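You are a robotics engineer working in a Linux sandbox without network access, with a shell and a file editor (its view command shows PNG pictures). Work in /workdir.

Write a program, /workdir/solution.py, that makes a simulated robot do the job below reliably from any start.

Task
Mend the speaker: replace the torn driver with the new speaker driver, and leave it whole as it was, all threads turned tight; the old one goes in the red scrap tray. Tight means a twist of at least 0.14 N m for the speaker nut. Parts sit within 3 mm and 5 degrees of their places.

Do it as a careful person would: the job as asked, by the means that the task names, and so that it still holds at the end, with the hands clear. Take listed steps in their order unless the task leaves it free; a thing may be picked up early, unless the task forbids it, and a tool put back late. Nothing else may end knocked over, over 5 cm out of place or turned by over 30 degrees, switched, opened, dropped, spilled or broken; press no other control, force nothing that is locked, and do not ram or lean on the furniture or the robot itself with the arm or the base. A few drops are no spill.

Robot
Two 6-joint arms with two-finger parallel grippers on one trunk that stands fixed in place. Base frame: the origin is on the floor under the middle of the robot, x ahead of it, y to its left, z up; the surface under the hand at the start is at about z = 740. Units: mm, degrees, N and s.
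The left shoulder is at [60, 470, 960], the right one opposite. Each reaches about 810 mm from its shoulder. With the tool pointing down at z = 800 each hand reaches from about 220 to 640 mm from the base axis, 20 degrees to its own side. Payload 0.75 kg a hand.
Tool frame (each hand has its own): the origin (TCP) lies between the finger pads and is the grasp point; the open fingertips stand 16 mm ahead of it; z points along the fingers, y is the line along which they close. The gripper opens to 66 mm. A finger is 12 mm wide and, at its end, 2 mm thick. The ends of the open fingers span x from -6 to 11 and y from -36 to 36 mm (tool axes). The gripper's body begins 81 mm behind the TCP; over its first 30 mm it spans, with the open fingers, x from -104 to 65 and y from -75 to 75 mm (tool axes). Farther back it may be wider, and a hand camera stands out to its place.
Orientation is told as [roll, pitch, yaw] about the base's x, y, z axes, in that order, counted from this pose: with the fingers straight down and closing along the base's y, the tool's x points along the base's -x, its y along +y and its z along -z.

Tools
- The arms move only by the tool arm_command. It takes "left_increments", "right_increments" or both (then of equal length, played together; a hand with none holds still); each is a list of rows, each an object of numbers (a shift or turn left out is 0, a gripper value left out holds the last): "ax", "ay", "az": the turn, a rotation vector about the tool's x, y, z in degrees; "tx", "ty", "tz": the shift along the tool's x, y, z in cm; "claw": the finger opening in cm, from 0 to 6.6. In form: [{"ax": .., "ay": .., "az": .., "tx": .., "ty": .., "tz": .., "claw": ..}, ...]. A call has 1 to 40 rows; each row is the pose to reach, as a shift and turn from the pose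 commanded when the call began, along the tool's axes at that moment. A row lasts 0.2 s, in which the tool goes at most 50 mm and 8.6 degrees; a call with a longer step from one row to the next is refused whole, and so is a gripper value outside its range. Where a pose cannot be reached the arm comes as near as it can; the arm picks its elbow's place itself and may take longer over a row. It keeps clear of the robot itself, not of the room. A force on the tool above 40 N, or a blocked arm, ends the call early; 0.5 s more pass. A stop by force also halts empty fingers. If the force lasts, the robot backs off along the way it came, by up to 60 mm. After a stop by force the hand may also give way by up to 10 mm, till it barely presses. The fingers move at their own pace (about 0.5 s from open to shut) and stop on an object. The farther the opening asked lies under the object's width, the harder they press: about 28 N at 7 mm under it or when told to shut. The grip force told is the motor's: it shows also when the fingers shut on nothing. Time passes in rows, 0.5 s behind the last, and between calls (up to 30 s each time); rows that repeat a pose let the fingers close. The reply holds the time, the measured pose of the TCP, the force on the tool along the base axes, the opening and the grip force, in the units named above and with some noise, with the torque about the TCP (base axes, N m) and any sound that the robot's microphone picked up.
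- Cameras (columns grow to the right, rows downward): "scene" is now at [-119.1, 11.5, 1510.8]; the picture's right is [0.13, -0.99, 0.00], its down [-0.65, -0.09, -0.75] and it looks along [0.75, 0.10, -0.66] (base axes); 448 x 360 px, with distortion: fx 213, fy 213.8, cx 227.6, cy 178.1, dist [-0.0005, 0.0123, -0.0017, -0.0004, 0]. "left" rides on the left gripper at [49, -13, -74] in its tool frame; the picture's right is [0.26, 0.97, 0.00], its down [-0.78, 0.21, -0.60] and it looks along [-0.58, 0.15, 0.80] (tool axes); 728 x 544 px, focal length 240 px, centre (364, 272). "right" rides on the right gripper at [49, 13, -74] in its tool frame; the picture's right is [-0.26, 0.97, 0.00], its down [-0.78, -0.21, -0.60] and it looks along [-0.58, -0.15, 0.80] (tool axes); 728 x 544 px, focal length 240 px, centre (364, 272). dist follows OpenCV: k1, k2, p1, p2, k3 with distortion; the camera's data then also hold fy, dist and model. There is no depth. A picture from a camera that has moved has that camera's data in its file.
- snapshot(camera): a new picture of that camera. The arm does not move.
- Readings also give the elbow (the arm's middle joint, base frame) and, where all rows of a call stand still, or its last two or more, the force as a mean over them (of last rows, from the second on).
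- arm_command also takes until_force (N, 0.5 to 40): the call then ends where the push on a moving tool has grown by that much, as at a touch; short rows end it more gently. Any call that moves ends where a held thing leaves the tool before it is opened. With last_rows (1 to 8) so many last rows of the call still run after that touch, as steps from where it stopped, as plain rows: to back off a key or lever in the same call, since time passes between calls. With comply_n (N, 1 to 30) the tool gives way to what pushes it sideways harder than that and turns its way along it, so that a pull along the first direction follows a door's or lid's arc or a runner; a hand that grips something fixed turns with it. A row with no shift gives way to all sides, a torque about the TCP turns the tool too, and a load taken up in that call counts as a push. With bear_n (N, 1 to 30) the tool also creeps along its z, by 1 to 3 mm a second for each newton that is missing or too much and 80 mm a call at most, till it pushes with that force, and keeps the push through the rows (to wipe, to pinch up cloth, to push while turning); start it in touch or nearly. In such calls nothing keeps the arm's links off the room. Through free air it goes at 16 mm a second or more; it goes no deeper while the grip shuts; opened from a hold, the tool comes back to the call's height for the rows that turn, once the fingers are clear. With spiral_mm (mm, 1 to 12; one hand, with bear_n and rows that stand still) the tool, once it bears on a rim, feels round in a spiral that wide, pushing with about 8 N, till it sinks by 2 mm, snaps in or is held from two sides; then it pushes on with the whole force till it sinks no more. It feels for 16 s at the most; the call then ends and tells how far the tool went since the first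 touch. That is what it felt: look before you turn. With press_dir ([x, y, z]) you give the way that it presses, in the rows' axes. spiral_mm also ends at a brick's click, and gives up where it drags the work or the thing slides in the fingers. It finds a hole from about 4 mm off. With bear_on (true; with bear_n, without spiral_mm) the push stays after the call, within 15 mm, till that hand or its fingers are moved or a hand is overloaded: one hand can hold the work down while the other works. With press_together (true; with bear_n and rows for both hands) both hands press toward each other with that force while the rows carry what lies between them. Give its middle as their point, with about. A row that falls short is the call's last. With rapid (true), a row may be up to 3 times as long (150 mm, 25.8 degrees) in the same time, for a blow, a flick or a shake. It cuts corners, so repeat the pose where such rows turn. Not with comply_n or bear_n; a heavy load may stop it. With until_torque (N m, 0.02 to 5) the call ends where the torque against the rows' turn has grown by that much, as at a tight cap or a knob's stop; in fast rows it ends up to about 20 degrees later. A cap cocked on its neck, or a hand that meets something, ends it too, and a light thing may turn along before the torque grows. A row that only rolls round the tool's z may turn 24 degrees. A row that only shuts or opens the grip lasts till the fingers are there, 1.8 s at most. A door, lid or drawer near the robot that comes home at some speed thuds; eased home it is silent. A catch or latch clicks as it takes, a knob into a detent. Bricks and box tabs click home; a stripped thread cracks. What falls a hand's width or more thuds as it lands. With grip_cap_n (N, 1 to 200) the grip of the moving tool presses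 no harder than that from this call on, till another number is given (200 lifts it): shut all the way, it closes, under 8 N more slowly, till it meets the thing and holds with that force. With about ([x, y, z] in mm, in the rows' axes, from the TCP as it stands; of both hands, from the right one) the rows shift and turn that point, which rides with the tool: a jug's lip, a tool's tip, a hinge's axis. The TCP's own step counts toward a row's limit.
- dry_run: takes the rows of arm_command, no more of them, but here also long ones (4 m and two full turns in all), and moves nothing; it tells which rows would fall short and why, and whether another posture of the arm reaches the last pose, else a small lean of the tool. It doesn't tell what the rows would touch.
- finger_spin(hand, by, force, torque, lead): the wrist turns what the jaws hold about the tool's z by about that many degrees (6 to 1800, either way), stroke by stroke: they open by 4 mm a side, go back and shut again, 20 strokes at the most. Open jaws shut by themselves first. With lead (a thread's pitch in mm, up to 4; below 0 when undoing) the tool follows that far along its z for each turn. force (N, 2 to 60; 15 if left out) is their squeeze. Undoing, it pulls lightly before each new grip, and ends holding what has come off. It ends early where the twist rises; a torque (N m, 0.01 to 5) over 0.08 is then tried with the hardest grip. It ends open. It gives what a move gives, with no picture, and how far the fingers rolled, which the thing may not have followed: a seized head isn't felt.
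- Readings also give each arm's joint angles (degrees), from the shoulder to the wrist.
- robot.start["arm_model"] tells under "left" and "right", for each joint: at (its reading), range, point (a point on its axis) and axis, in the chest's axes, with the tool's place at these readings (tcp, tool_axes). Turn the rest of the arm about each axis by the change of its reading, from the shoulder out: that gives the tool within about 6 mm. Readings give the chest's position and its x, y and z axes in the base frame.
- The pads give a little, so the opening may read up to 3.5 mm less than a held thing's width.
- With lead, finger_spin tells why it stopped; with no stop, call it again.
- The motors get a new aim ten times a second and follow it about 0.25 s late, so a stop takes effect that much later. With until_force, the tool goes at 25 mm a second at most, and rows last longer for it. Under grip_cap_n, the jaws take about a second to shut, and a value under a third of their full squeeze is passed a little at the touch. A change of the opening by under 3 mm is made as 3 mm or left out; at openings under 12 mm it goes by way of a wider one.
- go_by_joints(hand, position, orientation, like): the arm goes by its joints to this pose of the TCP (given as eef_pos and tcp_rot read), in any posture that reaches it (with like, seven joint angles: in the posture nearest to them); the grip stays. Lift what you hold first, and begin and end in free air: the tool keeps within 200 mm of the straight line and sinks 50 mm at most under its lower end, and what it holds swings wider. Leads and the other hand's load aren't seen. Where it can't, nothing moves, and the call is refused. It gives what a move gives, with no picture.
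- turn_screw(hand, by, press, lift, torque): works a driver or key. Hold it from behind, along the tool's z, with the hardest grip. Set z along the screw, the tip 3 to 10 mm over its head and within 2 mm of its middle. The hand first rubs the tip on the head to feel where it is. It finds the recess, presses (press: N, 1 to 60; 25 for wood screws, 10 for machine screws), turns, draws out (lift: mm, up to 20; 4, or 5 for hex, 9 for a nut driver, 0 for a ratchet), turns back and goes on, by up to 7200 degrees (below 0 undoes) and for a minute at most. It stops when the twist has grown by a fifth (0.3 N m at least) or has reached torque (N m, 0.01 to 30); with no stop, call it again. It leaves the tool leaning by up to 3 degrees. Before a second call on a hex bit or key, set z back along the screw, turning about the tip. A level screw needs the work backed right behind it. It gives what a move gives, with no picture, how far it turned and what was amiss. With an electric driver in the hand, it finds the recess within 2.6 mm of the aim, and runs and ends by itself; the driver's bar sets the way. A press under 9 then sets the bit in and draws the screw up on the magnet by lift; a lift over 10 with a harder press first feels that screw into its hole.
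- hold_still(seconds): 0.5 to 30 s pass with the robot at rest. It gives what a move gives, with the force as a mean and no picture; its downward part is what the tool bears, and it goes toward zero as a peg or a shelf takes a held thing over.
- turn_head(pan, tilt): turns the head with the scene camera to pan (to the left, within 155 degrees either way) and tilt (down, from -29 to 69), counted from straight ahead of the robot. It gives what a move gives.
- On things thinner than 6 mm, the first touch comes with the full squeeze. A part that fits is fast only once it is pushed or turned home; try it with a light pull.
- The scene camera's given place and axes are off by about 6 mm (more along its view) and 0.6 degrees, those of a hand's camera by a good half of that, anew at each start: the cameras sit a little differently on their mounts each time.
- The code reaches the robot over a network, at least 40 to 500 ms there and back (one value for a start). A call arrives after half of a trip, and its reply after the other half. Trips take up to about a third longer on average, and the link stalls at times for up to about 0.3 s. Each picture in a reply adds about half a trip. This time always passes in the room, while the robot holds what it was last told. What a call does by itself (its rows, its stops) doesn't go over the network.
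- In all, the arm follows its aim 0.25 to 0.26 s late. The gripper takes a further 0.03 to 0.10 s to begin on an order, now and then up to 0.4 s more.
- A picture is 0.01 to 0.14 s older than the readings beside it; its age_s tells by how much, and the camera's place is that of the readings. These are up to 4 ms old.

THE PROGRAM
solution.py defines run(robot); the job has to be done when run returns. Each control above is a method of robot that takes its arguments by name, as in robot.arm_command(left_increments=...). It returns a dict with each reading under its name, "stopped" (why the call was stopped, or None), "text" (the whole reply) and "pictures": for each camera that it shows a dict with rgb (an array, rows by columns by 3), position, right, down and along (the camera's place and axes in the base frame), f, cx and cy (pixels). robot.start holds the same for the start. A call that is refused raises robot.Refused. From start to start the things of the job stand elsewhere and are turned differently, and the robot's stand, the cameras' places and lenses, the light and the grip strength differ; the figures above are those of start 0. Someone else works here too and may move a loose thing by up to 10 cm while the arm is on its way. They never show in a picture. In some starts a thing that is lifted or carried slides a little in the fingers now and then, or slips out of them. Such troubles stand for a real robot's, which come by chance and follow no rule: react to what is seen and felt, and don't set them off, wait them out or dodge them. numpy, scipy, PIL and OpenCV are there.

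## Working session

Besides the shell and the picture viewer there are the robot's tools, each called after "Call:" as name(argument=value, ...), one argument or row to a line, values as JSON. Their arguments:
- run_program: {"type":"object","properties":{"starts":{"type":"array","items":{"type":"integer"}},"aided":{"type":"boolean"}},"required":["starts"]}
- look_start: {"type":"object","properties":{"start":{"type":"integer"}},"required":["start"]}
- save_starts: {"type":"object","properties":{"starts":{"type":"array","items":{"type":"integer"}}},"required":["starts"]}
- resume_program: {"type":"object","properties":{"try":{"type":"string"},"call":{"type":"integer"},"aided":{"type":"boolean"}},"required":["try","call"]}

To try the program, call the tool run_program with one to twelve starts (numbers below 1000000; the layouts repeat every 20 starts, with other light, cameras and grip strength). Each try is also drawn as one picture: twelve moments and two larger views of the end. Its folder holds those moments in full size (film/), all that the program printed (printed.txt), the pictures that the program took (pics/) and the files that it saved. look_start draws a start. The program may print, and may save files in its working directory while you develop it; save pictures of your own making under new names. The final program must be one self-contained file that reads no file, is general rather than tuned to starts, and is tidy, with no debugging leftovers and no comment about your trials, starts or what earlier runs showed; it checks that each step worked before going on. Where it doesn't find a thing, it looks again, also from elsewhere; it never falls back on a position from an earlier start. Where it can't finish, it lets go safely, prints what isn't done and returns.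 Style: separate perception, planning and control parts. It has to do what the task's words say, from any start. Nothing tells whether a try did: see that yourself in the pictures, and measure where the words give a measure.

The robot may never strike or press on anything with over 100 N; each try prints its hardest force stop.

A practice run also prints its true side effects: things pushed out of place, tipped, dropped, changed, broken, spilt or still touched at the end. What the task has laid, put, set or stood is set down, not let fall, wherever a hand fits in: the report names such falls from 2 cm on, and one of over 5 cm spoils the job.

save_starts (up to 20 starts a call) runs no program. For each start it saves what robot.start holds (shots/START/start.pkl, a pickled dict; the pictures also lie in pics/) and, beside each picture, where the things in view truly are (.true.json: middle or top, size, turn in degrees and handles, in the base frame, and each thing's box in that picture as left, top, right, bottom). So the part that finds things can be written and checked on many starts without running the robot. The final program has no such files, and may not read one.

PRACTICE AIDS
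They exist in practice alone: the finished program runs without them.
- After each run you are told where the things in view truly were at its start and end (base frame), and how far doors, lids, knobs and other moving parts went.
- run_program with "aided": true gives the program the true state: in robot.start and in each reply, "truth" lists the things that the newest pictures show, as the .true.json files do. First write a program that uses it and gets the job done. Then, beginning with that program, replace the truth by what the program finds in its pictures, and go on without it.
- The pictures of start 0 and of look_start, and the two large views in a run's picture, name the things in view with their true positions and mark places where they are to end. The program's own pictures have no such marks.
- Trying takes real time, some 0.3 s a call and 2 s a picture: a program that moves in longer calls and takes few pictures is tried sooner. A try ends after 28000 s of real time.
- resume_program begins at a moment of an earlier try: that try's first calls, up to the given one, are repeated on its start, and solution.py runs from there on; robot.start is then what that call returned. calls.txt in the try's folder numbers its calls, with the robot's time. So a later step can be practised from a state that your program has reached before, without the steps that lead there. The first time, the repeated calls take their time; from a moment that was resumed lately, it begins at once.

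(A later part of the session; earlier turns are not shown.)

```bash
cd /workdir && cat src/44_mech*
```

```text
# =============================================================================
# Control: finding, taking and setting down
# =============================================================================

PARKING = {"left": tool_pose((340, 470, 1000)), "right": tool_pose((340, -470, 1000))}
HEAD_TURNS = [(8, 41), (-12, 46), (28, 46), (8, 58)]
TOUR = {"left": [(x, y) for x in (300, 440, 560) for y in (420, 150)],
        "right": [(x, y) for x in (300, 440, 560) for y in (-340, -110)]}


class Mechanic:
    """The two hands, guided by the cameras."""

    def __init__(self, robot):
        self.link, self.kit = Link(robot), Kit()
        self.left, self.right = self.hands = [Hand(self.link, side) for side in ("left", "right")]
        self.left.partner, self.right.partner = self.right, self.left
        self.survey = Survey(self.hands, self.kit.things)
        self.sight = Sight(self.link, self.survey, self.kit)
        self.bench = None

    def nearest(self, point):
        return min(self.hands, key=lambda hand: np.linalg.norm(point - hand.chain.shoulder))

    def cross(self, hand, goal, opening=None):
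        """Goes to a pose, over the things that stand in the way."""
        start = hand.pose
        floor = BOARD if hand.held is self.kit.speaker else BOARD + DRIVER_HEIGHT
        height = max(floor, skyline(self.kit, start.p, goal.p)) + hand.hang + 14
        rise, descent = ([pose.raised(height - pose.p[2])] * int(pose.p[2] < height - 2) for pose in (start, goal))
        corners = rise + gateway(self.kit, hand, start, goal, height) + descent
        direct = np.linalg.norm((goal.p - start.p)[:2]) < 6
        hand.move(*([] if direct else map(hand.within_reach, corners)), goal, opening=opening)

    def park(self, hand):
        if np.linalg.norm(hand.pose.p - PARKING[hand.side].p) > 40:
            self.cross(hand, PARKING[hand.side])

    def travel(self, hand, goal, opening=None):
        """Goes to a pose, with the other hand out of the way."""
        self.park(hand.partner)
        self.cross(hand, goal, opening)

    def glance(self, hand, thing, rise=160.0, spin=0.0, radius=150.0):
        """Looks for a thing from high over its place."""
        self.travel(hand, viewpoint(hand, thing.pose.p + UP * thing.height / 2, rise, spin), None if hand.held else OPEN)
        return self.sight.look(hand, thing, radius)

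    def locate(self, thing, level=BOARD):
        """Finds a thing afresh: near its last place, else in the scene camera's pictures, else on a tour with the hands."""
        if thing.pose is not None:
            hand, last = self.nearest(thing.pose.p), thing.pose
            for rise, spin in ((160, 0), (200, 90), (200, -90)):
                self.survey.place(thing, last, 30.0)
                if self.glance(hand, thing, rise, spin):
                    return
        for pan, tilt in HEAD_TURNS if thing.width > 30 else ():
            for hand in self.hands:
                self.park(hand)
            self.link.call("turn_head", pan=pan, tilt=tilt)
            if self.sight.spot(self.sight.overview(), thing, level) and self.glance(self.nearest(thing.pose.p), thing):
                return
        for hand in self.hands:
            for x, y in TOUR[hand.side]:
                self.survey.place(thing, Pose.level((x, y, level), 90.0), 30.0)
                if self.glance(hand, thing, 200.0, radius=200.0):
                    return
        thing.pose = None
        raise Trouble(f"the {thing.name} was not found")

    def search(self, thing, place):
        """Finds a thing that has got away at this place: on the speaker, or round about."""
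        kit, hand = self.kit, self.left
        kit.set_seated(thing, False)
        if thing.seat and kit.speaker.solid.gaps(kit.speaker.pose, [*place.p[:2], BOARD]) < thing.half[1] + 40:
            self.survey.loosen(kit.speaker, 3.0)
            for x, rise in ((-30, 170), (20, 200)):
                self.travel(hand, kit.speaker.pose @ tool_pose((x, 0, rise)), OPEN)
                view = self.sight.view(hand)
                self.sight.observe(hand, view, kit.speaker, 0)
                pose = self.sight.lodged(hand, view, thing, anywhere=True)
                if pose:
                    return kit.lodge(thing, pose)
        level = self.bench.level(place.p)
        self.survey.place(thing, Pose.level([*place.p[:2], level], place.yaw), 30.0)
        self.locate(thing, level)

    def check(self, hand, thing):
        """Looks at a thing from where the hand is; if it does not show, searches it and breaks off the step."""
        if not self.sight.look(hand, thing):
            self.locate(thing, thing.pose.p[2])
            raise Trouble(f"the {thing.name} was not where it had been")

    def hover(self, hand, thing, grip):
        """Brings the open fingers over a thing, to right above this grip on it."""
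        kit = self.kit
        anchor = thing if thing.pose else kit.speaker
        clear = thing.height - grip.p[2] + FINGERTIP + 9
        planned = kit.where(thing) @ grip
        back = 0 if anchor.round else 30 * unit(planned.R[:, 0] * [1, 1, 0])
        self.survey.loosen(anchor, 1.0)
        self.travel(hand, hand.within_reach(planned.raised(clear + 50).shifted(back)), OPEN)
        self.check(hand, anchor)
        for _ in range(3):
            goal = kit.where(thing) @ grip
            if np.abs(planned.step_to(goal)).max() > 35:
                raise Trouble(f"the {anchor.name} has been moved")
            hand.move(goal.raised(clear), opening=opening_for(thing))
            self.check(hand, anchor)
            if np.abs(goal.step_to(kit.where(thing) @ grip)).max() < 6:
                return hand.settle((kit.where(thing) @ grip).raised(clear))
        raise Trouble(f"the {anchor.name} does not keep its place")

    def close_on(self, hand, thing, grip):
        """Lowers the hovering hand and shuts the fingers on a thing."""
        place = self.kit.where(thing)
        hand.settle(place @ grip, 2.5, 5.0)
        hand.grip(0)
        if not -5 < hand.opening - thing.width < 3:
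            self.let_go(hand, thing)
            raise Trouble(f"the fingers did not get the {thing.name}")
        hand.held, hand.hold = thing, gripped_pose(thing, hand.pose.inverse() @ place)

    def let_go(self, hand, thing):
        """Opens the fingers and draws them up, clear of a thing."""
        hand.held, hand.lift = None, 0.0
        hand.send([hand.q] * 2, opening_for(thing))
        hand.reach(hand.pose.raised(thing.height - thing.tip_z + 14), pace=10.0)

    def take_up(self, hand, rise):
        """Looks how the gripped thing lies in the fingers, and lifts it off its place."""
        thing, start = hand.held, hand.pose
        self.sight.inspect(hand, self.sight.view(hand), standing=True)
        if thing.pose is None:
            self.kit.set_seated(thing, False)
            self.survey.loosen(self.kit.speaker, 1.5)
        thing.pose = None
        hand.lift = thing.weight
        hand.glide(hand.within_reach(start.raised(rise)), 4.0)
        if hand.pose.p[2] < start.p[2] + rise / 2:
            raise Trouble(f"the {thing.name} did not come up")

    def pick(self, carry):
        hand, thing = carry.hand, carry.thing
        self.hover(hand, thing, carry.grip)
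        self.close_on(hand, thing, carry.grip)
        hand.hold = hand.hold @ Pose.level((0, 0, 0), -carry.spin)
        self.take_up(hand, 14.0 if thing.pose else 26.0)

    def put(self, hand, target):
        """Sets the held thing down at a target."""
        thing = hand.held
        self.travel(hand, (target @ hand.hold.inverse()).raised(14))
        self.sight.inspect(hand, self.sight.view(hand))
        hand.reach((target @ hand.hold.inverse()).raised(-4), pace=4.0)
        hand.bear(-1.5)
        self.survey.place(thing, Pose.level([*(hand.pose @ hand.hold).p[:2], target.p[2]], target.yaw), 2.0, hand)
        self.let_go(hand, thing)

    def shift(self, hand, thing, target):
        """Takes a thing to a target with this hand."""
        if hand.held is not thing:
            self.pick(plan_carry(self.kit, hand, thing, target))
        self.put(hand, target)

    def hand_on(self, thing, taker, near):
        """Puts a thing on a free place near a point, where the taker can pick it up."""
        plan = plan_handing(self.bench, self.hands, thing, taker, near)
        if plan is None:
            raise Trouble(f"there is no place within reach for the {thing.name}")
        self.shift(plan[0], thing, plan[1])

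    def fetch(self, hand, thing, target, into_speaker=False):
        """Gets a thing into a hand, gripped so that it can go to a target; first moves it within reach if need be."""
        if hand.held is thing:
            return
        if hand.partner.held is not thing and self.kit.where(thing) is None:
            self.locate(thing)
        if hand.partner.held is thing or plan_carry(self.kit, hand, thing, target, into_speaker) is None:
            self.hand_on(thing, hand, RELAY_PLACE)
        carry = plan_carry(self.kit, hand, thing, target, into_speaker)
        if carry is None:
            raise Trouble(f"the {thing.name} is out of reach")
        self.pick(carry)

    def free_hands(self):
        """After a trouble, eases both hands off whatever they touch; loose things stay in the fingers."""
        for hand in self.hands:
            if hand.held and hand.held.seated:
                hand.held = None
            hand.lift = hand.held.weight if hand.held else 0.0
            clear = 105 if hand.held is None else 20 if hand.held is self.kit.speaker else STUD_TOP + 8
            if hand.pose.p[2] - hand.hang < BOARD + clear:
                hand.send([hand.q + hand.sag(hand.q)] * 2, None if hand.held else min(OPEN, max(hand.opening, 22) + 16))
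                hand.move(hand.within_reach(hand.pose.raised(30)), pace=15.0)

    def lay_down(self, footprints=()):
        """Puts whatever the hands hold on free places nearby."""
        for hand in self.hands:
            if hand.held:
                place = self.bench.place(hand.held, hand.pose.p[:2], lambda pose: can_put(self.kit, hand, hand.held, pose), footprints)
                if place is None:
                    raise Trouble(f"there is no place within reach for the {hand.held.name}")
                self.put(hand, place)
```

```bash
cd /workdir && sed -n 1,290p src/48_repair*
```

```text
# =============================================================================
# Control: the steps of the repair
# =============================================================================

STROKE = (-135.0, 135.0)        # the last joint's angles between which a nut is turned; rising undoes it
SNUG, TIGHT = 0.09, 0.18        # twists, in N m, at which a nut has met the plate and is safely tight
SHORT = 0.5                     # how far over the plate brisk turning ends
HOP = 8.0                       # how far the open fingers rise off the plate before they turn back
FEELING = 5.0                   # the push with which a part feels for its seat
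STRAY = [40, 55, 9, 9, 9, 18]   # how far the speaker may shift and turn from the work place
NUDGES = [(0, 0), (2, 0), (-2, 0), (0, 2), (0, -2)]


class Repair(Mechanic):
    """Each step brings the speaker one stage on, checks that, and may be called again after a trouble."""

    def __init__(self, robot):
        super().__init__(robot)
        self.home = self.work = None
        self.on_bench = False       # is the speaker to stay at the work place?
        self.leads = {}             # how far each kind of spin has to aim off
        self.drags = []             # the twists read while the nuts turned freely

    def take_stock(self):
        kit = self.kit
        wanted = ((kit.speaker, BOARD), (kit.spare, BOARD), (kit.tray, TABLE))
        for hand in self.hands:
            self.park(hand)
        view = self.sight.overview()
        for thing, level in wanted:
            self.sight.spot(view, thing, level)
        for thing, level in wanted[:2]:
            self.locate(thing, level)
        self.bench = Bench(view, kit)
        self.work = self.bench.work_place()

    def make_room(self):
        """Moves the new driver if it lies where the speaker is to be opened, or too far from there."""
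        spare, blocked = self.kit.spare, work_footprints(self.kit, self.work)
        if spare.pose is None or touches(spare, blocked) or not can_take(self.kit, self.left, spare, spare.pose):
            plan = plan_handing(self.bench, self.hands, spare, self.left, (spare.pose or self.work).p[:2], blocked)
            if plan:
                self.shift(plan[0], spare, plan[1])
        if spare.pose is None or touches(spare, blocked):
            raise Trouble("the new driver is in the way")

    def carry_speaker(self, target):
        speaker = self.kit.speaker
        able = (hand for hand in self.hands if hand.held is speaker
                or hand.partner.held is not speaker and can_put(self.kit, hand, speaker, target))
        hand = next(able, None)
        if hand is None:
            raise Trouble("the speaker is out of reach")
        self.shift(hand, speaker, target)
        hand.move(hand.pose.raised(50))
        self.check(hand, speaker)

    def bring_speaker(self):
        speaker = self.kit.speaker
        if speaker.pose:
            self.survey.face(speaker, self.work.yaw)
            self.home = self.home or speaker.pose
            self.make_room()
        self.carry_speaker(self.work)
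        self.on_bench = True

    def keep_speaker(self):
        """Brings the speaker back to the work place if it has strayed from there."""
        speaker = self.kit.speaker
        if self.work and speaker.pose is None and not any(hand.held is speaker for hand in self.hands):
            self.locate(speaker)
        if self.on_bench and (speaker.pose is None or (np.abs(self.work.step_to(speaker.pose)) > STRAY).any()):
            if speaker.pose:
                self.lay_down(work_footprints(self.kit, self.work))
            self.work = self.bench.work_place(self.kit.standing(speaker))
            self.carry_speaker(self.work)

    def return_speaker(self):
        self.on_bench = False
        self.carry_speaker(self.home)

    def set_aside(self, part, offset):
        """Puts a part that has come off on a free place, near one given in the speaker's frame."""
        if part.perch or any(hand.held is part for hand in self.hands):
            self.hand_on(part, self.left, self.kit.speaker.pose.apply([*offset, 0])[:2])

    def remove_grille(self):
        if self.kit.grille.seated:
            self.pull_grille()
        self.set_aside(self.kit.grille, (0, -110))

    def pull_grille(self):
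        """The right hand holds the speaker down by its end, while the left pulls harder and harder."""
        kit, left, right = self.kit, self.left, self.right
        holding, pulling = tool_pose((-48, 0, 29), 0, 55), grip_pose(kit.grille, 0, -22)
        before = holding @ Pose((0, 0, -80))
        self.hover(left, kit.grille, pulling)
        self.cross(right, kit.speaker.pose @ tool_pose((-165, 0, 135), 0, 45), OPEN)
        self.check(right, kit.speaker)
        right.move(kit.speaker.pose @ before)
        self.sight.look(right, kit.speaker, 0)
        right.settle(kit.speaker.pose @ before)
        try:
            right.reach(kit.speaker.pose @ holding, pace=10.0)
            right.grip(0)
            right.bear(-8.0)
            if abs(right.opening - kit.speaker.width) > 4:
                raise Trouble("the fingers did not get the speaker")
            self.close_on(left, kit.grille, pulling)
            start = left.pose
            for pull in np.arange(5.0, 34.0, 2.0):
                if -right.lift < min(pull + 2, 24) and right.force[2] < 28:
                    right.bear(max(right.lift - 6, -25))
                left.bear(pull, 2)
                if not self.link.latched or left.pose.p[2] > start.p[2] + 9:
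                    break
            else:
                self.let_go(left, kit.grille)
                raise Trouble("the grille did not come off")
            kit.set_seated(kit.grille, False)
            self.link.latched = False
            left.lift = kit.grille.weight
            left.glide(start.raised(52), 8.0)
        finally:
            right.bear(0.0)
            right.grip(OPEN)
            right.reach(kit.speaker.pose @ before, kit.speaker.pose @ before.shifted((-40, 0, 40)), pace=15.0)
            self.survey.loosen(kit.speaker, 3.0)
        self.park(right)

    def nut_centre(self, nut):
        """Where the pads belong on the nut that is between them."""
        return np.r_[self.left.pads[:2], (self.kit.where(nut) @ grip_pose(nut)).p[2]]

    def check_pinch(self, nut):
        hand = self.left
        if not -3 < hand.opening - nut.width < 3 or abs(hand.pads[2] - self.nut_centre(nut)[2]) > 5:
            self.leave_nut(nut)
            raise Trouble("the fingers did not hold the nut")

    def whirl(self, kind, centre, angle, **options):
        """Spins the tool round a point, aiming off by what spins of this kind have missed it by."""
        hand, lead = self.left, self.leads.get(kind, np.zeros(3))
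        free = hand.spin(centre + lead, angle, **options)
        if free:
            self.leads[kind] = np.clip(lead + 0.6 * (centre - hand.pads) * [1, 1, hand.opening > 30], -7, 7)
        return free

    def regrip(self, nut, angle):
        """Takes a new grip on a nut, with the last joint at this angle.

        A grip across the last one brings the nut to the middle of the pads.
        """
        hand, centre = self.left, self.nut_centre(nut)
        hand.lift = 0.0
        rising = hand.led([hand.over(centre + UP * HOP * share, hand.q[5]) for share in (0.5, 1.0)])
        hand.send([hand.over(centre, hand.q[5])] * 2 + rising, nut.width + 22)
        for hop in (HOP, 0.0, 0.0):
            self.whirl((nut, "open", round((angle - hand.q[5]) / 200)), centre, angle, hop=hop)
            note("   XERR", (hand.pose.local(centre) - [PAD, 0, 0]).round(1))  # DBG
            if (np.abs(hand.pose.local(centre) - [PAD, 0, 0]) < [1.8, 4.0, 2.5]).all():
                break
        hand.grip(0)
        self.check_pinch(nut)

    def screw(self, nut, by, pace=None, rest=0, **options):
        """Turns the gripped nut out (or in) by this many degrees, briskly or at a pace; False if it grew stiff."""
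        hand, start, centre = self.left, self.left.q[5], self.nut_centre(nut)
        hand.lift = -3.0 if pace else -2.0 * (by < 0)
        free = (hand.roll(centre, start + by, pace, rest, **options) if pace else
                self.whirl((nut, "shut", round(by / 200)), centre, start + by, **options))
        nut.proud = float(np.clip(nut.proud + PITCH * (hand.q[5] - start) / 360, -0.5, THREAD))
        note("   proud", round(nut.proud, 2), "twist", round(hand.twist, 2))  # DBG
        self.check_pinch(nut)
        return free

    def pinch_nut(self, nut):
        """Lowers the fingers round a nut on its stud and grips it twice, crosswise."""
        hand = self.left
        self.hover(hand, nut, grip_pose(nut))
        hand.glide(self.kit.where(nut) @ grip_pose(nut), 4.0, 8)
        hand.grip(0)
        self.check_pinch(nut)
        self.regrip(nut, hand.q[5] - np.copysign(90, hand.q[5]))

    def follow_nut(self, nut):
        """The speaker has gone along with the gripped nut, and may have turned round it."""
        speaker, centre = self.kit.speaker, self.nut_centre(nut)
        speaker.pose = speaker.pose.shifted((centre - self.kit.where(nut).p) * [1, 1, 0])
        self.survey.swing(speaker, centre, 8.0)
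        self.survey.loosen(speaker, 2.0)

    def leave_nut(self, nut):
        self.follow_nut(nut)
        self.let_go(self.left, nut)

    def comes_up(self):
        """Tries with a light pull whether the gripped nut is free; if not, the hand eases off again."""
        hand, start = self.left, self.left.pose
        for lift in (4.0, 6.5):
            hand.glide(start, lift=lift)
            rise, pull = hand.pose.p[2] - start.p[2], -hand.force[2]
            note("PULL", round(rise, 1), hand.force)  # DBG
            if rise > max(2.2, 1.7 * pull - 1.2):
                return True
            if pull > 2.6:
                break
        hand.glide(start, calming=6, lift=0.0)
        return False

    def take_nut(self, nut):
        self.follow_nut(nut)
        self.left.held, self.left.hold = nut, grip_pose(nut).inverse()
        self.take_up(self.left, 22.0)

    def undo_nut(self, nut):
        """A nut that has left its thread may bind on the stud, so the turning ends soon after that."""
        stroke = STROKE[1] - STROKE[0]
        self.pinch_nut(nut)
        self.screw(nut, np.clip(STROKE[1] - self.left.q[5], 30, 90), 6.0)
        for _ in range(16):
            remaining = (THREAD + 0.25 - nut.proud) * 360 / PITCH
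            self.regrip(nut, STROKE[0])
            if remaining > stroke:
                self.screw(nut, stroke)
                continue
            for by in (remaining, stroke - remaining):
                self.screw(nut, by, until_torque=SNUG + 0.03)
                if self.comes_up():
                    return self.take_nut(nut)
        self.leave_nut(nut)
        raise Trouble("a nut did not come free")

    def remove_nut(self, nut):
        if nut.seated:
            self.undo_nut(nut)
            self.check(self.left, self.kit.speaker)
        self.set_aside(nut, (nut.seat.p[0], 88))

    def remove_plate(self):
        plate = self.kit.plate
        if plate.seated:
            self.pick(Carry(self.left, plate, grip_pose(plate), None))
        self.set_aside(plate, (200, -60))

    def find_torn(self):
        kit, hand = self.kit, self.left
        for x, rise in ((-20, 130), (0, 110), (-40, 150), (20, 120)):
            self.travel(hand, kit.speaker.pose @ tool_pose((x, 0, rise)), OPEN)
            view = self.sight.view(hand)
            well = self.sight.observe(hand, view, kit.speaker) and self.sight.torn_well(hand, view)
            if well:
                return kit.set_well(well)
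        raise Trouble("the torn driver was not found")

    def scrap_torn(self):
        kit, hand = self.kit, self.right
        if not hand.held:
            self.locate(kit.tray, TABLE)
        self.fetch(hand, kit.torn, kit.tray.pose.raised(TRAY_FLOOR))
        self.survey.loosen(kit.tray, 2.0)
        self.travel(hand, kit.tray.pose.raised(TRAY_FLOOR + 90) @ hand.hold.inverse())
        self.check(hand, kit.tray)
        self.put(hand, kit.tray.pose.raised(TRAY_FLOOR))
        hand.move(hand.within_reach(hand.pose.raised(45)), opening=OPEN)
        self.check(hand, kit.torn)
        if np.linalg.norm((kit.torn.pose.p - kit.tray.pose.p)[:2]) > 25:
            raise Trouble("the torn driver does not lie in the tray")

    def align(self, part, rise):
        """Looks at the speaker and the held part together; returns the tool's pose with the part seated."""
        kit, hand = self.kit, self.left

        def goal():
            return kit.speaker.pose @ part.seat.raised(part.proud) @ hand.hold.inverse()

        self.survey.loosen(kit.speaker, 1.0)
        side = np.copysign(1, kit.speaker.pose.local(hand.pose.p)[1])
        asides = (0, 0) if part.round else (72, 47) if side > 0 else (-102, -80 if part is kit.grille else -63)
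        for second, aside in enumerate(asides):
            spot = goal().raised(rise).shifted(kit.speaker.pose.R[:, 1] * aside)
            if np.linalg.norm(spot.p - hand.pose.p) < 45 and hand.pose.p[2] > spot.p[2] - 6:
                hand.move(spot)
            else:
                self.travel(hand, spot)
            if second or part.round:
                hand.glide(spot, 8.0)
            view = self.sight.view(hand)
```

```bash
cd /workdir && sed -n 291,540p src/48_repair*
```

```text
            self.sight.inspect(hand, view)
            if not self.sight.observe(hand, view, kit.speaker) and not second:
                self.locate(kit.speaker)
                raise Trouble("the speaker was not where it had been")
        return goal()

    def feel_in(self, part, goal, ledge):
        """Presses the held part on a ledge over its seat, here and round about, till it sinks past it."""
        hand = self.left
        for nudge in NUDGES:
            hand.lift = part.weight
            hand.glide(goal.shifted(self.kit.speaker.pose.R @ [*nudge, ledge + 1]), 2.5, 6, part.weight - FEELING)
            note("STAGE", ledge, nudge, goal.step_to(hand.pose).round(1), hand.force, truth_now(self, part))  # DBG
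            if hand.pose.p[2] < goal.p[2] + ledge - min(3.0, 0.55 * ledge):
                return True
        return False

    def insert(self, part, ledges):
        """Lowers the held part onto its seat; ledges are the heights over it at which it may catch."""
        hand = self.left
        clear = max(ledges[0], STUD_TOP - part.seat.p[2] - part.proud) + 8
        for _ in range(3):
            goal = self.align(part, clear)
            if not part.round:
                hand.move(hand.pose.raised(12), goal.raised(clear + 12), goal.raised(clear), pace=20.0)
            hand.settle(goal.raised(ledges[0] + 6))
            if all(self.feel_in(part, goal, ledge) for ledge in ledges):
                return hand.glide(goal, 2.5, 6)
            hand.lift = part.weight
            hand.glide(goal.raised(clear), 4.0, 8)
        raise Trouble(f"the {part.name} did not go onto its seat")

    def fit(self, part, ledges):
        """Takes a part from the board and lowers it into its place in the speaker."""
        self.fetch(self.left, part, self.kit.speaker.pose @ part.seat.raised(part.proud), True)
        self.insert(part, ledges)

    def leave(self, part):
        self.kit.set_seated(part, True)
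        self.survey.loosen(self.kit.speaker, 1.5)
        self.let_go(self.left, part)

    def confirm(self, part):
        """Looks whether a part sits in its place in the speaker."""
        kit, hand, seat = self.kit, self.left, self.kit.where(part)
        for rise, back in ((30, 0), (55, -25)):
            self.travel(hand, seat @ grip_pose(part).shifted((back, 0, rise)), OPEN)
            view = self.sight.view(hand)
            pose = self.sight.observe(hand, view, kit.speaker) and self.sight.lodged(hand, view, part)
            if pose:
                kit.lodge(part, pose)
                break
        else:
            self.search(part, seat)
        if not part.seated:
            raise Trouble(f"the {part.name} does not sit in its place")

    def fit_spare(self):
        spare = self.kit.spare
        if not spare.seated:
            self.fit(spare, (DECK - DRIVER_SEAT, 6))
            self.leave(spare)
        self.confirm(spare)

    def fit_plate(self):
        plate = self.kit.plate
        if not plate.seated:
            self.fit(plate, (STUD_TOP - PLATE_SEAT, 6))
            self.leave(plate)
        self.confirm(plate)

    def start_nut(self, nut):
        """Sets a nut on its stud and turns it in till it holds."""
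        hand = self.left
        nut.proud = THREAD
        self.fit(nut, (STUD_TOP - NUT_SEAT - THREAD,))
        start = hand.q[5]
        hand.lift = -2.0
        hand.spin(hand.pads, STROKE[0])
        if self.comes_up():
            raise Trouble("a nut did not catch its thread")
        self.kit.set_seated(nut, True)
        nut.proud -= PITCH * (start - STROKE[0]) / 360
        hand.held = None

    def run_down(self, nut):
        """Turns a nut in briskly, till it stands just short of the plate."""
        self.pinch_nut(nut) if nut.seated else self.start_nut(nut)
        for _ in range(14):
            if nut.proud < SHORT + 0.05:
                break
            self.regrip(nut, STROKE[1])
            if self.screw(nut, max(STROKE[0] - STROKE[1], (SHORT - nut.proud) * 360 / PITCH), until_torque=SNUG + 0.03):
                self.drags.append(self.left.twist)
            elif nut.proud < SHORT + 1:
                break

    def place_nut(self, nut):
        """The plate would tip under one nut alone, so the first one is left just short of it."""
        self.run_down(nut)
        self.leave_nut(nut)

    def wring(self, nut):
        """Turns the gripped nut on in small steps, reading the twist after each; returns the greatest."""
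        drag, twists, peak, stiff = np.clip(np.median(self.drags or [0.08]), 0.04, 0.14), [], 0.0, 0
        while peak < TIGHT and stiff < 11 and self.left.q[5] > STROKE[0] - 20:
            self.screw(nut, -5.0, 3.0, 4)
            twists.append(self.left.twist - drag)
            peak = max(peak, sum(twists[-3:]) / 3)
            stiff += peak > SNUG
            if len(twists) > 7 and peak < SNUG / 2:
                break
        note("WRING", round(drag, 3), np.round(twists, 2), round(peak, 3))  # DBG
        return peak

    def tighten_nut(self, nut):
        self.run_down(nut)
        wanted = TIGHT
        for _ in range(9):
            self.regrip(nut, STROKE[1])
            if not self.screw(nut, -190, 6.0, until_torque=SNUG):
                peak = self.wring(nut)
                if peak >= wanted:
                    print(f"A nut is turned tight with {peak:.2f} N m.")
                    return self.leave_nut(nut)
                wanted = max(wanted - 0.015 * (peak > SNUG), 0.15)
        if self.comes_up():
            self.take_nut(nut)
        else:
            self.leave_nut(nut)
        raise Trouble("a nut did not grow tight")

    def press_home(self, hand):
        """Pushes harder and harder, till the grille snaps in."""
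        start = hand.pose
        for push in np.arange(6.0, 36.0, 2.0):
            if self.link.latched or hand.force[2] > 34.5 or hand.pose.p[2] < start.p[2] - 9:
                break
            hand.bear(-push, 2)
        hand.bear(0.0)

    def latch_grille(self):
        """If the grille sits loose on the speaker, presses on it with the fingertips."""
        if self.link.latched:
            return
        speaker = self.kit.speaker
        carry = next(filter(None, (plan_carry(self.kit, hand, speaker, speaker.pose) for hand in self.hands)), None)
        if carry is None:
            raise Trouble("the speaker is out of reach")
        hand = carry.hand
        self.hover(hand, speaker, carry.grip)
        hand.grip(20.0)
        top = (speaker.pose @ carry.grip).raised(speaker.height - speaker.tip_z)
        hand.glide(top, 2.5, 6, -FEELING)
        self.press_home(hand)
        hand.reach(hand.within_reach(top.raised(25)))
        if not self.link.latched:
            raise Trouble("the grille did not snap in")

    def fit_grille(self):
        grille = self.kit.grille
        if not grille.seated:
            self.fit(grille, (STUD_TOP - SEAM, NUT_SEAT - SEAM, PLATE_SEAT - SEAM))
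            self.press_home(self.left)
            self.leave(grille)
        self.confirm(grille)
        self.latch_grille()

    def stand_back(self):
        for hand in self.hands:
            self.park(hand)

    def recover(self, trouble):
        """Makes the hands and the notes on the things fit for another go at a step."""
        self.free_hands()
        if isinstance(trouble, Slipped):
            self.search(trouble.thing, trouble.place)

    def give_up(self):
        """Sets down what the hands hold and draws them back, as far as that can be done."""
        for action in (self.free_hands, self.lay_down, self.stand_back):
            try:
                action()
            except Exception as trouble:
                print(f"While letting go, {trouble}.")


def steps(repair):
    first, second = repair.kit.nuts
    return [("finding the speaker and the new driver", repair.take_stock),
            ("bringing the speaker within reach of both hands", repair.bring_speaker),
            ("taking the grille off", repair.remove_grille),
            ("taking the first nut off", lambda: repair.remove_nut(first)),
            ("taking the second nut off", lambda: repair.remove_nut(second)),
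            ("taking the clamp plate off", repair.remove_plate),
            ("finding the torn driver", repair.find_torn),
            ("putting the torn driver in the scrap tray", repair.scrap_torn),
            ("fitting the new driver", repair.fit_spare),
            ("fitting the clamp plate", repair.fit_plate),
            ("screwing the first nut on", lambda: repair.place_nut(first)),
            ("screwing the second nut on and tight", lambda: repair.tighten_nut(second)),
            ("screwing the first nut tight", lambda: repair.tighten_nut(first)),
            ("pressing the grille on", repair.fit_grille),
            ("putting the speaker back", repair.return_speaker),
            ("making sure that the grille is latched", repair.latch_grille),
            ("drawing the hands back", repair.stand_back)]


def attempt(repair, step, tries=8):
    """Does a step, again after each trouble; returns the last trouble if it never worked."""
    trouble = None
    for _ in range(tries):
        try:
            if trouble:
                repair.recover(trouble)
            repair.keep_speaker()
            step()
            return None
        except Exception as caught:     # whatever went wrong, the hands must still let go safely
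            trouble = caught
            note("TROUBLE", caught, "" if isinstance(caught, Trouble) else traceback.format_exc())  # DBG
    return trouble


def run(robot):
    robot = Counted(robot)  # DBG
    repair = Repair(robot)
    first, repair = restore(robot, repair)  # DBG
    todo = steps(repair)
    for index, (name, step) in enumerate(todo):
        if not checkpoint(index, first, name, repair):  # DBG
            continue  # DBG
        trouble = attempt(repair, step)
        if trouble:
            repair.give_up()
            print(f"Stopped, as {trouble}. Not done: " + "; ".join(name for name, _ in todo[index:]) + ".")
            return
    print("The speaker is mended and the torn driver lies in the scrap tray.")
```

```bash
cd /workdir && cp -r src src_bak4 && ls dev runs | head -120 && cat dev/sub.py dev/env.py dev/plancheck.py sl.sh cl.sh; df -h . | tail -1
```

```text
dev:
base.py
cal.py
cal13.pkl
cal19.pkl
cal2.py
cal4.pkl
calb13.pkl
calb19.pkl
calb4.pkl
col.py
dims.py
e1.py
e2.py
e3.py
e4.py
e5.py
e6.py
e7.py
e8.py
ef.py
env.py
fing.pkl
fing.py
hack.py
lib.py
lifts.py
mont.py
n1.py
n2.py
off.py
p31.py
p32.py
plancheck.py
reach.py
sees.py
show.py
slips.py
state12.pkl
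sub.py

runs:
002_start1
003_start0
004_start0
005_start0
005_start1
005_start2
006_start1
006_start3
006_start4
006_start6
006_start9
007_start4
008_start13
008_start19
008_start4
009_start4
010_start12
011_start12
012_start12
013_start12
014_start12
015_start12
016_start12
017_start12
018_start12
019_start12
019_start4
020_start12
021_start12
022_start12
022_start4
022_start9
023_start12
024_start12
025_start12
025_start4
025_start9
026_start12
027_start12
028_start13
028_start5
029_start13
030_start24
030_start29
031_start20
031_start27
031_start37
031_start39
032_start41
032_start42
032_start47
032_start48
def sub(p,*pairs):
    p='/workdir/src/'+p; s=open(p).read()
    for a,b in zip(pairs[::2],pairs[1::2]):
        assert a in s,(p,a); s=s.replace(a,b)
    open(p,'w').write(s)
def between(p,a,b,new):
    p='/workdir/src/'+p; s=open(p).read()
    i=s.index(a); j=s.index(b,i) if b else len(s)
    open(p,'w').write(s[:i]+new+s[j:])
import glob,os,pickle,json,sys,time
os.chdir('/tmp')
for _f in sorted(glob.glob('/workdir/src/[1-9]*.py')): exec(compile(open(_f).read(),_f,'exec'))
os.chdir('/workdir')
def note(*a): print(*a)
np.set_printoptions(precision=2,suppress=True,linewidth=220)
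def start(i): return pickle.load(open(f'/workdir/shots/{i}/start.pkl','rb'))
def truths(i):
    d={}
    for c in ['scene','left','right']:
        for t in json.load(open(f'/workdir/shots/{i}/pics/000_{c}.true.json'))['things']: d[t['name']]=t
    return d
def dots(im,uv,col,r=1):
    for q in np.asarray(uv).reshape(-1,2):
        if np.abs(q).max()<3000: cv2.circle(im,(int(q[0]*8),int(q[1]*8)),int(8*r),col,-1,cv2.LINE_AA,3)
def grid(ims,cols,out,sc=1.0):
    ims=[cv2.resize(i,None,fx=sc,fy=sc,interpolation=cv2.INTER_AREA if sc<1 else cv2.INTER_CUBIC) if sc!=1 else i for i in ims]
    while len(ims)%cols: ims.append(ims[0]*0)
    cv2.imwrite(out,np.vstack([np.hstack(ims[i:i+cols]) for i in range(0,len(ims),cols)]))
def mkview(d,offset=None,chain=None):
    tool=chain.pose(d['q']+(d['offset'] if offset is None else offset));m=Pose(*d['mount'])
    b=board_colour(d['pic']['rgb'])
    v=View(d['pic'],tool@m,b,[(s,m.inverse()) for s in finger_solids(d['w'])]);v.tool=tool;return v
def draw(v,outline,m,im=None,screens=(),sc=1):
    if im is None:
        im=np.clip(v.rgb[:,:,::-1],0,255).astype(np.uint8).copy()
        if sc!=1: im=cv2.resize(im,None,fx=sc,fy=sc,interpolation=cv2.INTER_CUBIC)
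    P,n,s,f=edge_shifts(v,outline,m.pose,2.5,screens)
    if len(P):
        uv=(v.project(P)+.5)*sc-.5;ok=f&(np.abs(s)<1);dots(im,uv[ok],(0,255,0),1);dots(im,uv[f&~ok],(0,200,255),1);dots(im,uv[~f],(0,0,255),1)
    return im
exec(open('/workdir/dev/env.py').read())
import builtins
class R: pass
def calls(): return 0
Link=lambda r:r
def P(p): return None if p is None else (tuple(int(v) for v in p.p[:2]),round(p.yaw))
for i in (map(int,sys.argv[1:]) if sys.argv[1:] else range(20)):
    r=R();r.start=start(i);T=truths(i);L,Rr=Hand(r,'left'),Hand(r,'right');kit=Kit()
    b=T['work board'];s=T['speaker body'];d=T['speaker driver'];t=T['scrap tray']
    kit.speaker.pose=Pose.level([*s['centre'][:2],BOARD],90+wrap(s['yaw']-90,180));kit.spare.pose=Pose.level([*d['centre'][:2],BOARD]);kit.tray.pose=Pose.level([*t['centre'][:2],TABLE],t['yaw'])
    bench=Bench.__new__(Bench);bench.kit=kit
    x, y = np.meshgrid(np.arange(200, 680, CELL), np.arange(-330, 600, CELL), indexing="ij");bench.cells=np.dstack([x, y, np.full(x.shape, BOARD)])
    loc=Pose.level(b['centre'],b['yaw']+90).local(bench.cells);bench.free=np.uint8((loc[...,0]>-265)&(loc[...,0]<77-30)&(np.abs(loc[...,1])<305))
    work=bench.work_place();out=[f"{i} w{P(work)[0]}"];t0=time.time()
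    def lean(c): return round(np.degrees(np.arccos(abs(c.grip.R[2,2]))))
    def C(h,th,tg,into=False):
        c=plan_carry(kit,h,th,tg,into);return f"{h.side[0]}{lean(c)}" if c else 'FAIL'
    blocked=work_footprints(kit,work);H=[L,Rr]
    def hand_on(th,near,fp=()):
        try: h,pl=plan_handing(bench,H,th,L,near,fp)
        except TypeError: out.append('FAIL '+th.name);return
        out.append(f"{th.name[:3]} {P(th.pose)[0] if th.pose else ''}>{P(pl)[0]}{'' if pl.yaw else 'X'} {'' if h.held else C(h,th,pl)}");th.pose=pl
    if touches(kit.spare,blocked) or not can_take(kit,L,kit.spare,kit.spare.pose): hand_on(kit.spare,kit.spare.pose.p[:2],blocked)
    out.append('spk '+(C(L,kit.speaker,work) if plan_carry(kit,L,kit.speaker,work) else C(Rr,kit.speaker,work)));kit.speaker.pose=work
    def aside(part,off,lean=0):
        kit.set_seated(part,False);L.held=part;L.hold=grip_pose(part,0,lean).inverse();hand_on(part,work.apply([*off,0])[:2]);L.held=None
    aside(kit.grille,(0,-110),-22);aside(kit.nuts[0],(-70,88));aside(kit.nuts[1],(70,88));aside(kit.plate,(200,-60))
    for x in(-27.,27.): kit.set_well(x);out.append(C(Rr,kit.torn,kit.tray.pose.raised(4)))
    kit.set_seated(kit.torn,False)
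    for part in(kit.spare,kit.plate,*kit.nuts,kit.grille):
        if C(L,part,work@part.seat,True)=='FAIL': hand_on(part,RELAY_PLACE)
        out.append(C(L,part,work@part.seat,True));kit.set_seated(part,True)
    print('|'.join(out).replace(', ',','),round(time.time()-t0,1))
# short log
sh lg.sh $1 | grep -v '^ [lr] #' | grep -v '^ at \|^ settle\|proud\|XERR' | grep -v '^SEE.*share=\(0\.[789]\|1\).*surprise [0-9]$\|^SEE.*share=\(0\.[6789]\|1\).*held \[-\?[01]\.[0-9]* -\?0\.[0-9]* -\?[01]\.' | cut -c1-${2:-190}
# cl.sh run 'from regex' 'to regex' [width]
d=$(ls -d runs/$1* | tail -1)
sed -n "/$2/,/$3/p" $d/log.txt | sed "s/\.0\([ ,>]\)/\1/g; s/  */ /g; s/\[ /[/g; s/ \]/]/g; s/ t=[0-9.]*//; s/<body/<b/; s/<clamp/<c/; s/{'rapid': True}/R/; s/{'until_torque': \([0-9.]*\)}/UT\1/; s/{'rapid': True, 'until_torque': \([0-9.]*\)}/RUT\1/; s/(the readings are from after the stop)//" | grep -v '^ at \|^ settle' | cut -c1-${4:-250}
/dev/vda        252G  3.3G   78G   5% /
```

```bash
cd /workdir && grep -H "SEE .* nut " runs/03[12]*/log.txt | awk '{split($6,a,"="); if (a[2]<0.8) print}' | cut -c1-170 | head -40; ls runs/032*/ | head -20; ls runs/$(ls runs | grep 032 | head -1)/pics | head
```

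```text
runs/031_start27/log.txt:SEE 83 l nut n=28 share=0.71 step [ 0.4  3.  -4.2  0.6  0.1 -0. ] surprise 5
runs/031_start39/log.txt:SEE 63 l nut n=28 share=0.68 step [ 1.  -0.4 -7.5  0.2  0.3  0. ] surprise 26
runs/031_start39/log.txt:SEE 65 l nut n=29 share=0.76 step [-0.5 -0.4 -1.7  0.4  0.  -0. ] surprise 5
runs/032_start41/log.txt:SEE 65 l nut n=29 share=0.55 step [ 0.5  0.3 -0.2 -0.2  0.   0. ] surprise 2
runs/032_start41/log.txt:SEE 66 l nut n=25 share=0.68 step [-2.  -0.2 -2.4  0.  -0.   0. ] surprise 3
runs/032_start42/log.txt:SEE 57 l nut n=28 share=0.71 step [-0.   0.7 -1.9 -0.  -0.1  0. ] surprise 2
runs/032_start42/log.txt:SEE 71 l nut n=29 share=0.76 step [ 3.5 -0.4 10.6 -0.9  0.8  1.1] surprise 59
runs/032_start42/log.txt:SEE 73 l nut n=28 share=0.68 step [-4.3 -1.7 -3.4  0.2  0.2  1.7] surprise 12
runs/032_start41/:
calls.txt
ck00.pkl
ck01.pkl
ck02.pkl
ck03.pkl
ck04.pkl
ck05.pkl
ck06.pkl
ck07.pkl
ck08.pkl
ck09.pkl
ck10.pkl
ck11.pkl
ck12.pkl
ck13.pkl
ck14.pkl
ck15.pkl
ck16.pkl
film
000_left.json
000_left.png
000_right.json
000_right.png
000_scene.json
000_scene.png
004_scene.json
004_scene.png
007_left.json
007_left.png
```

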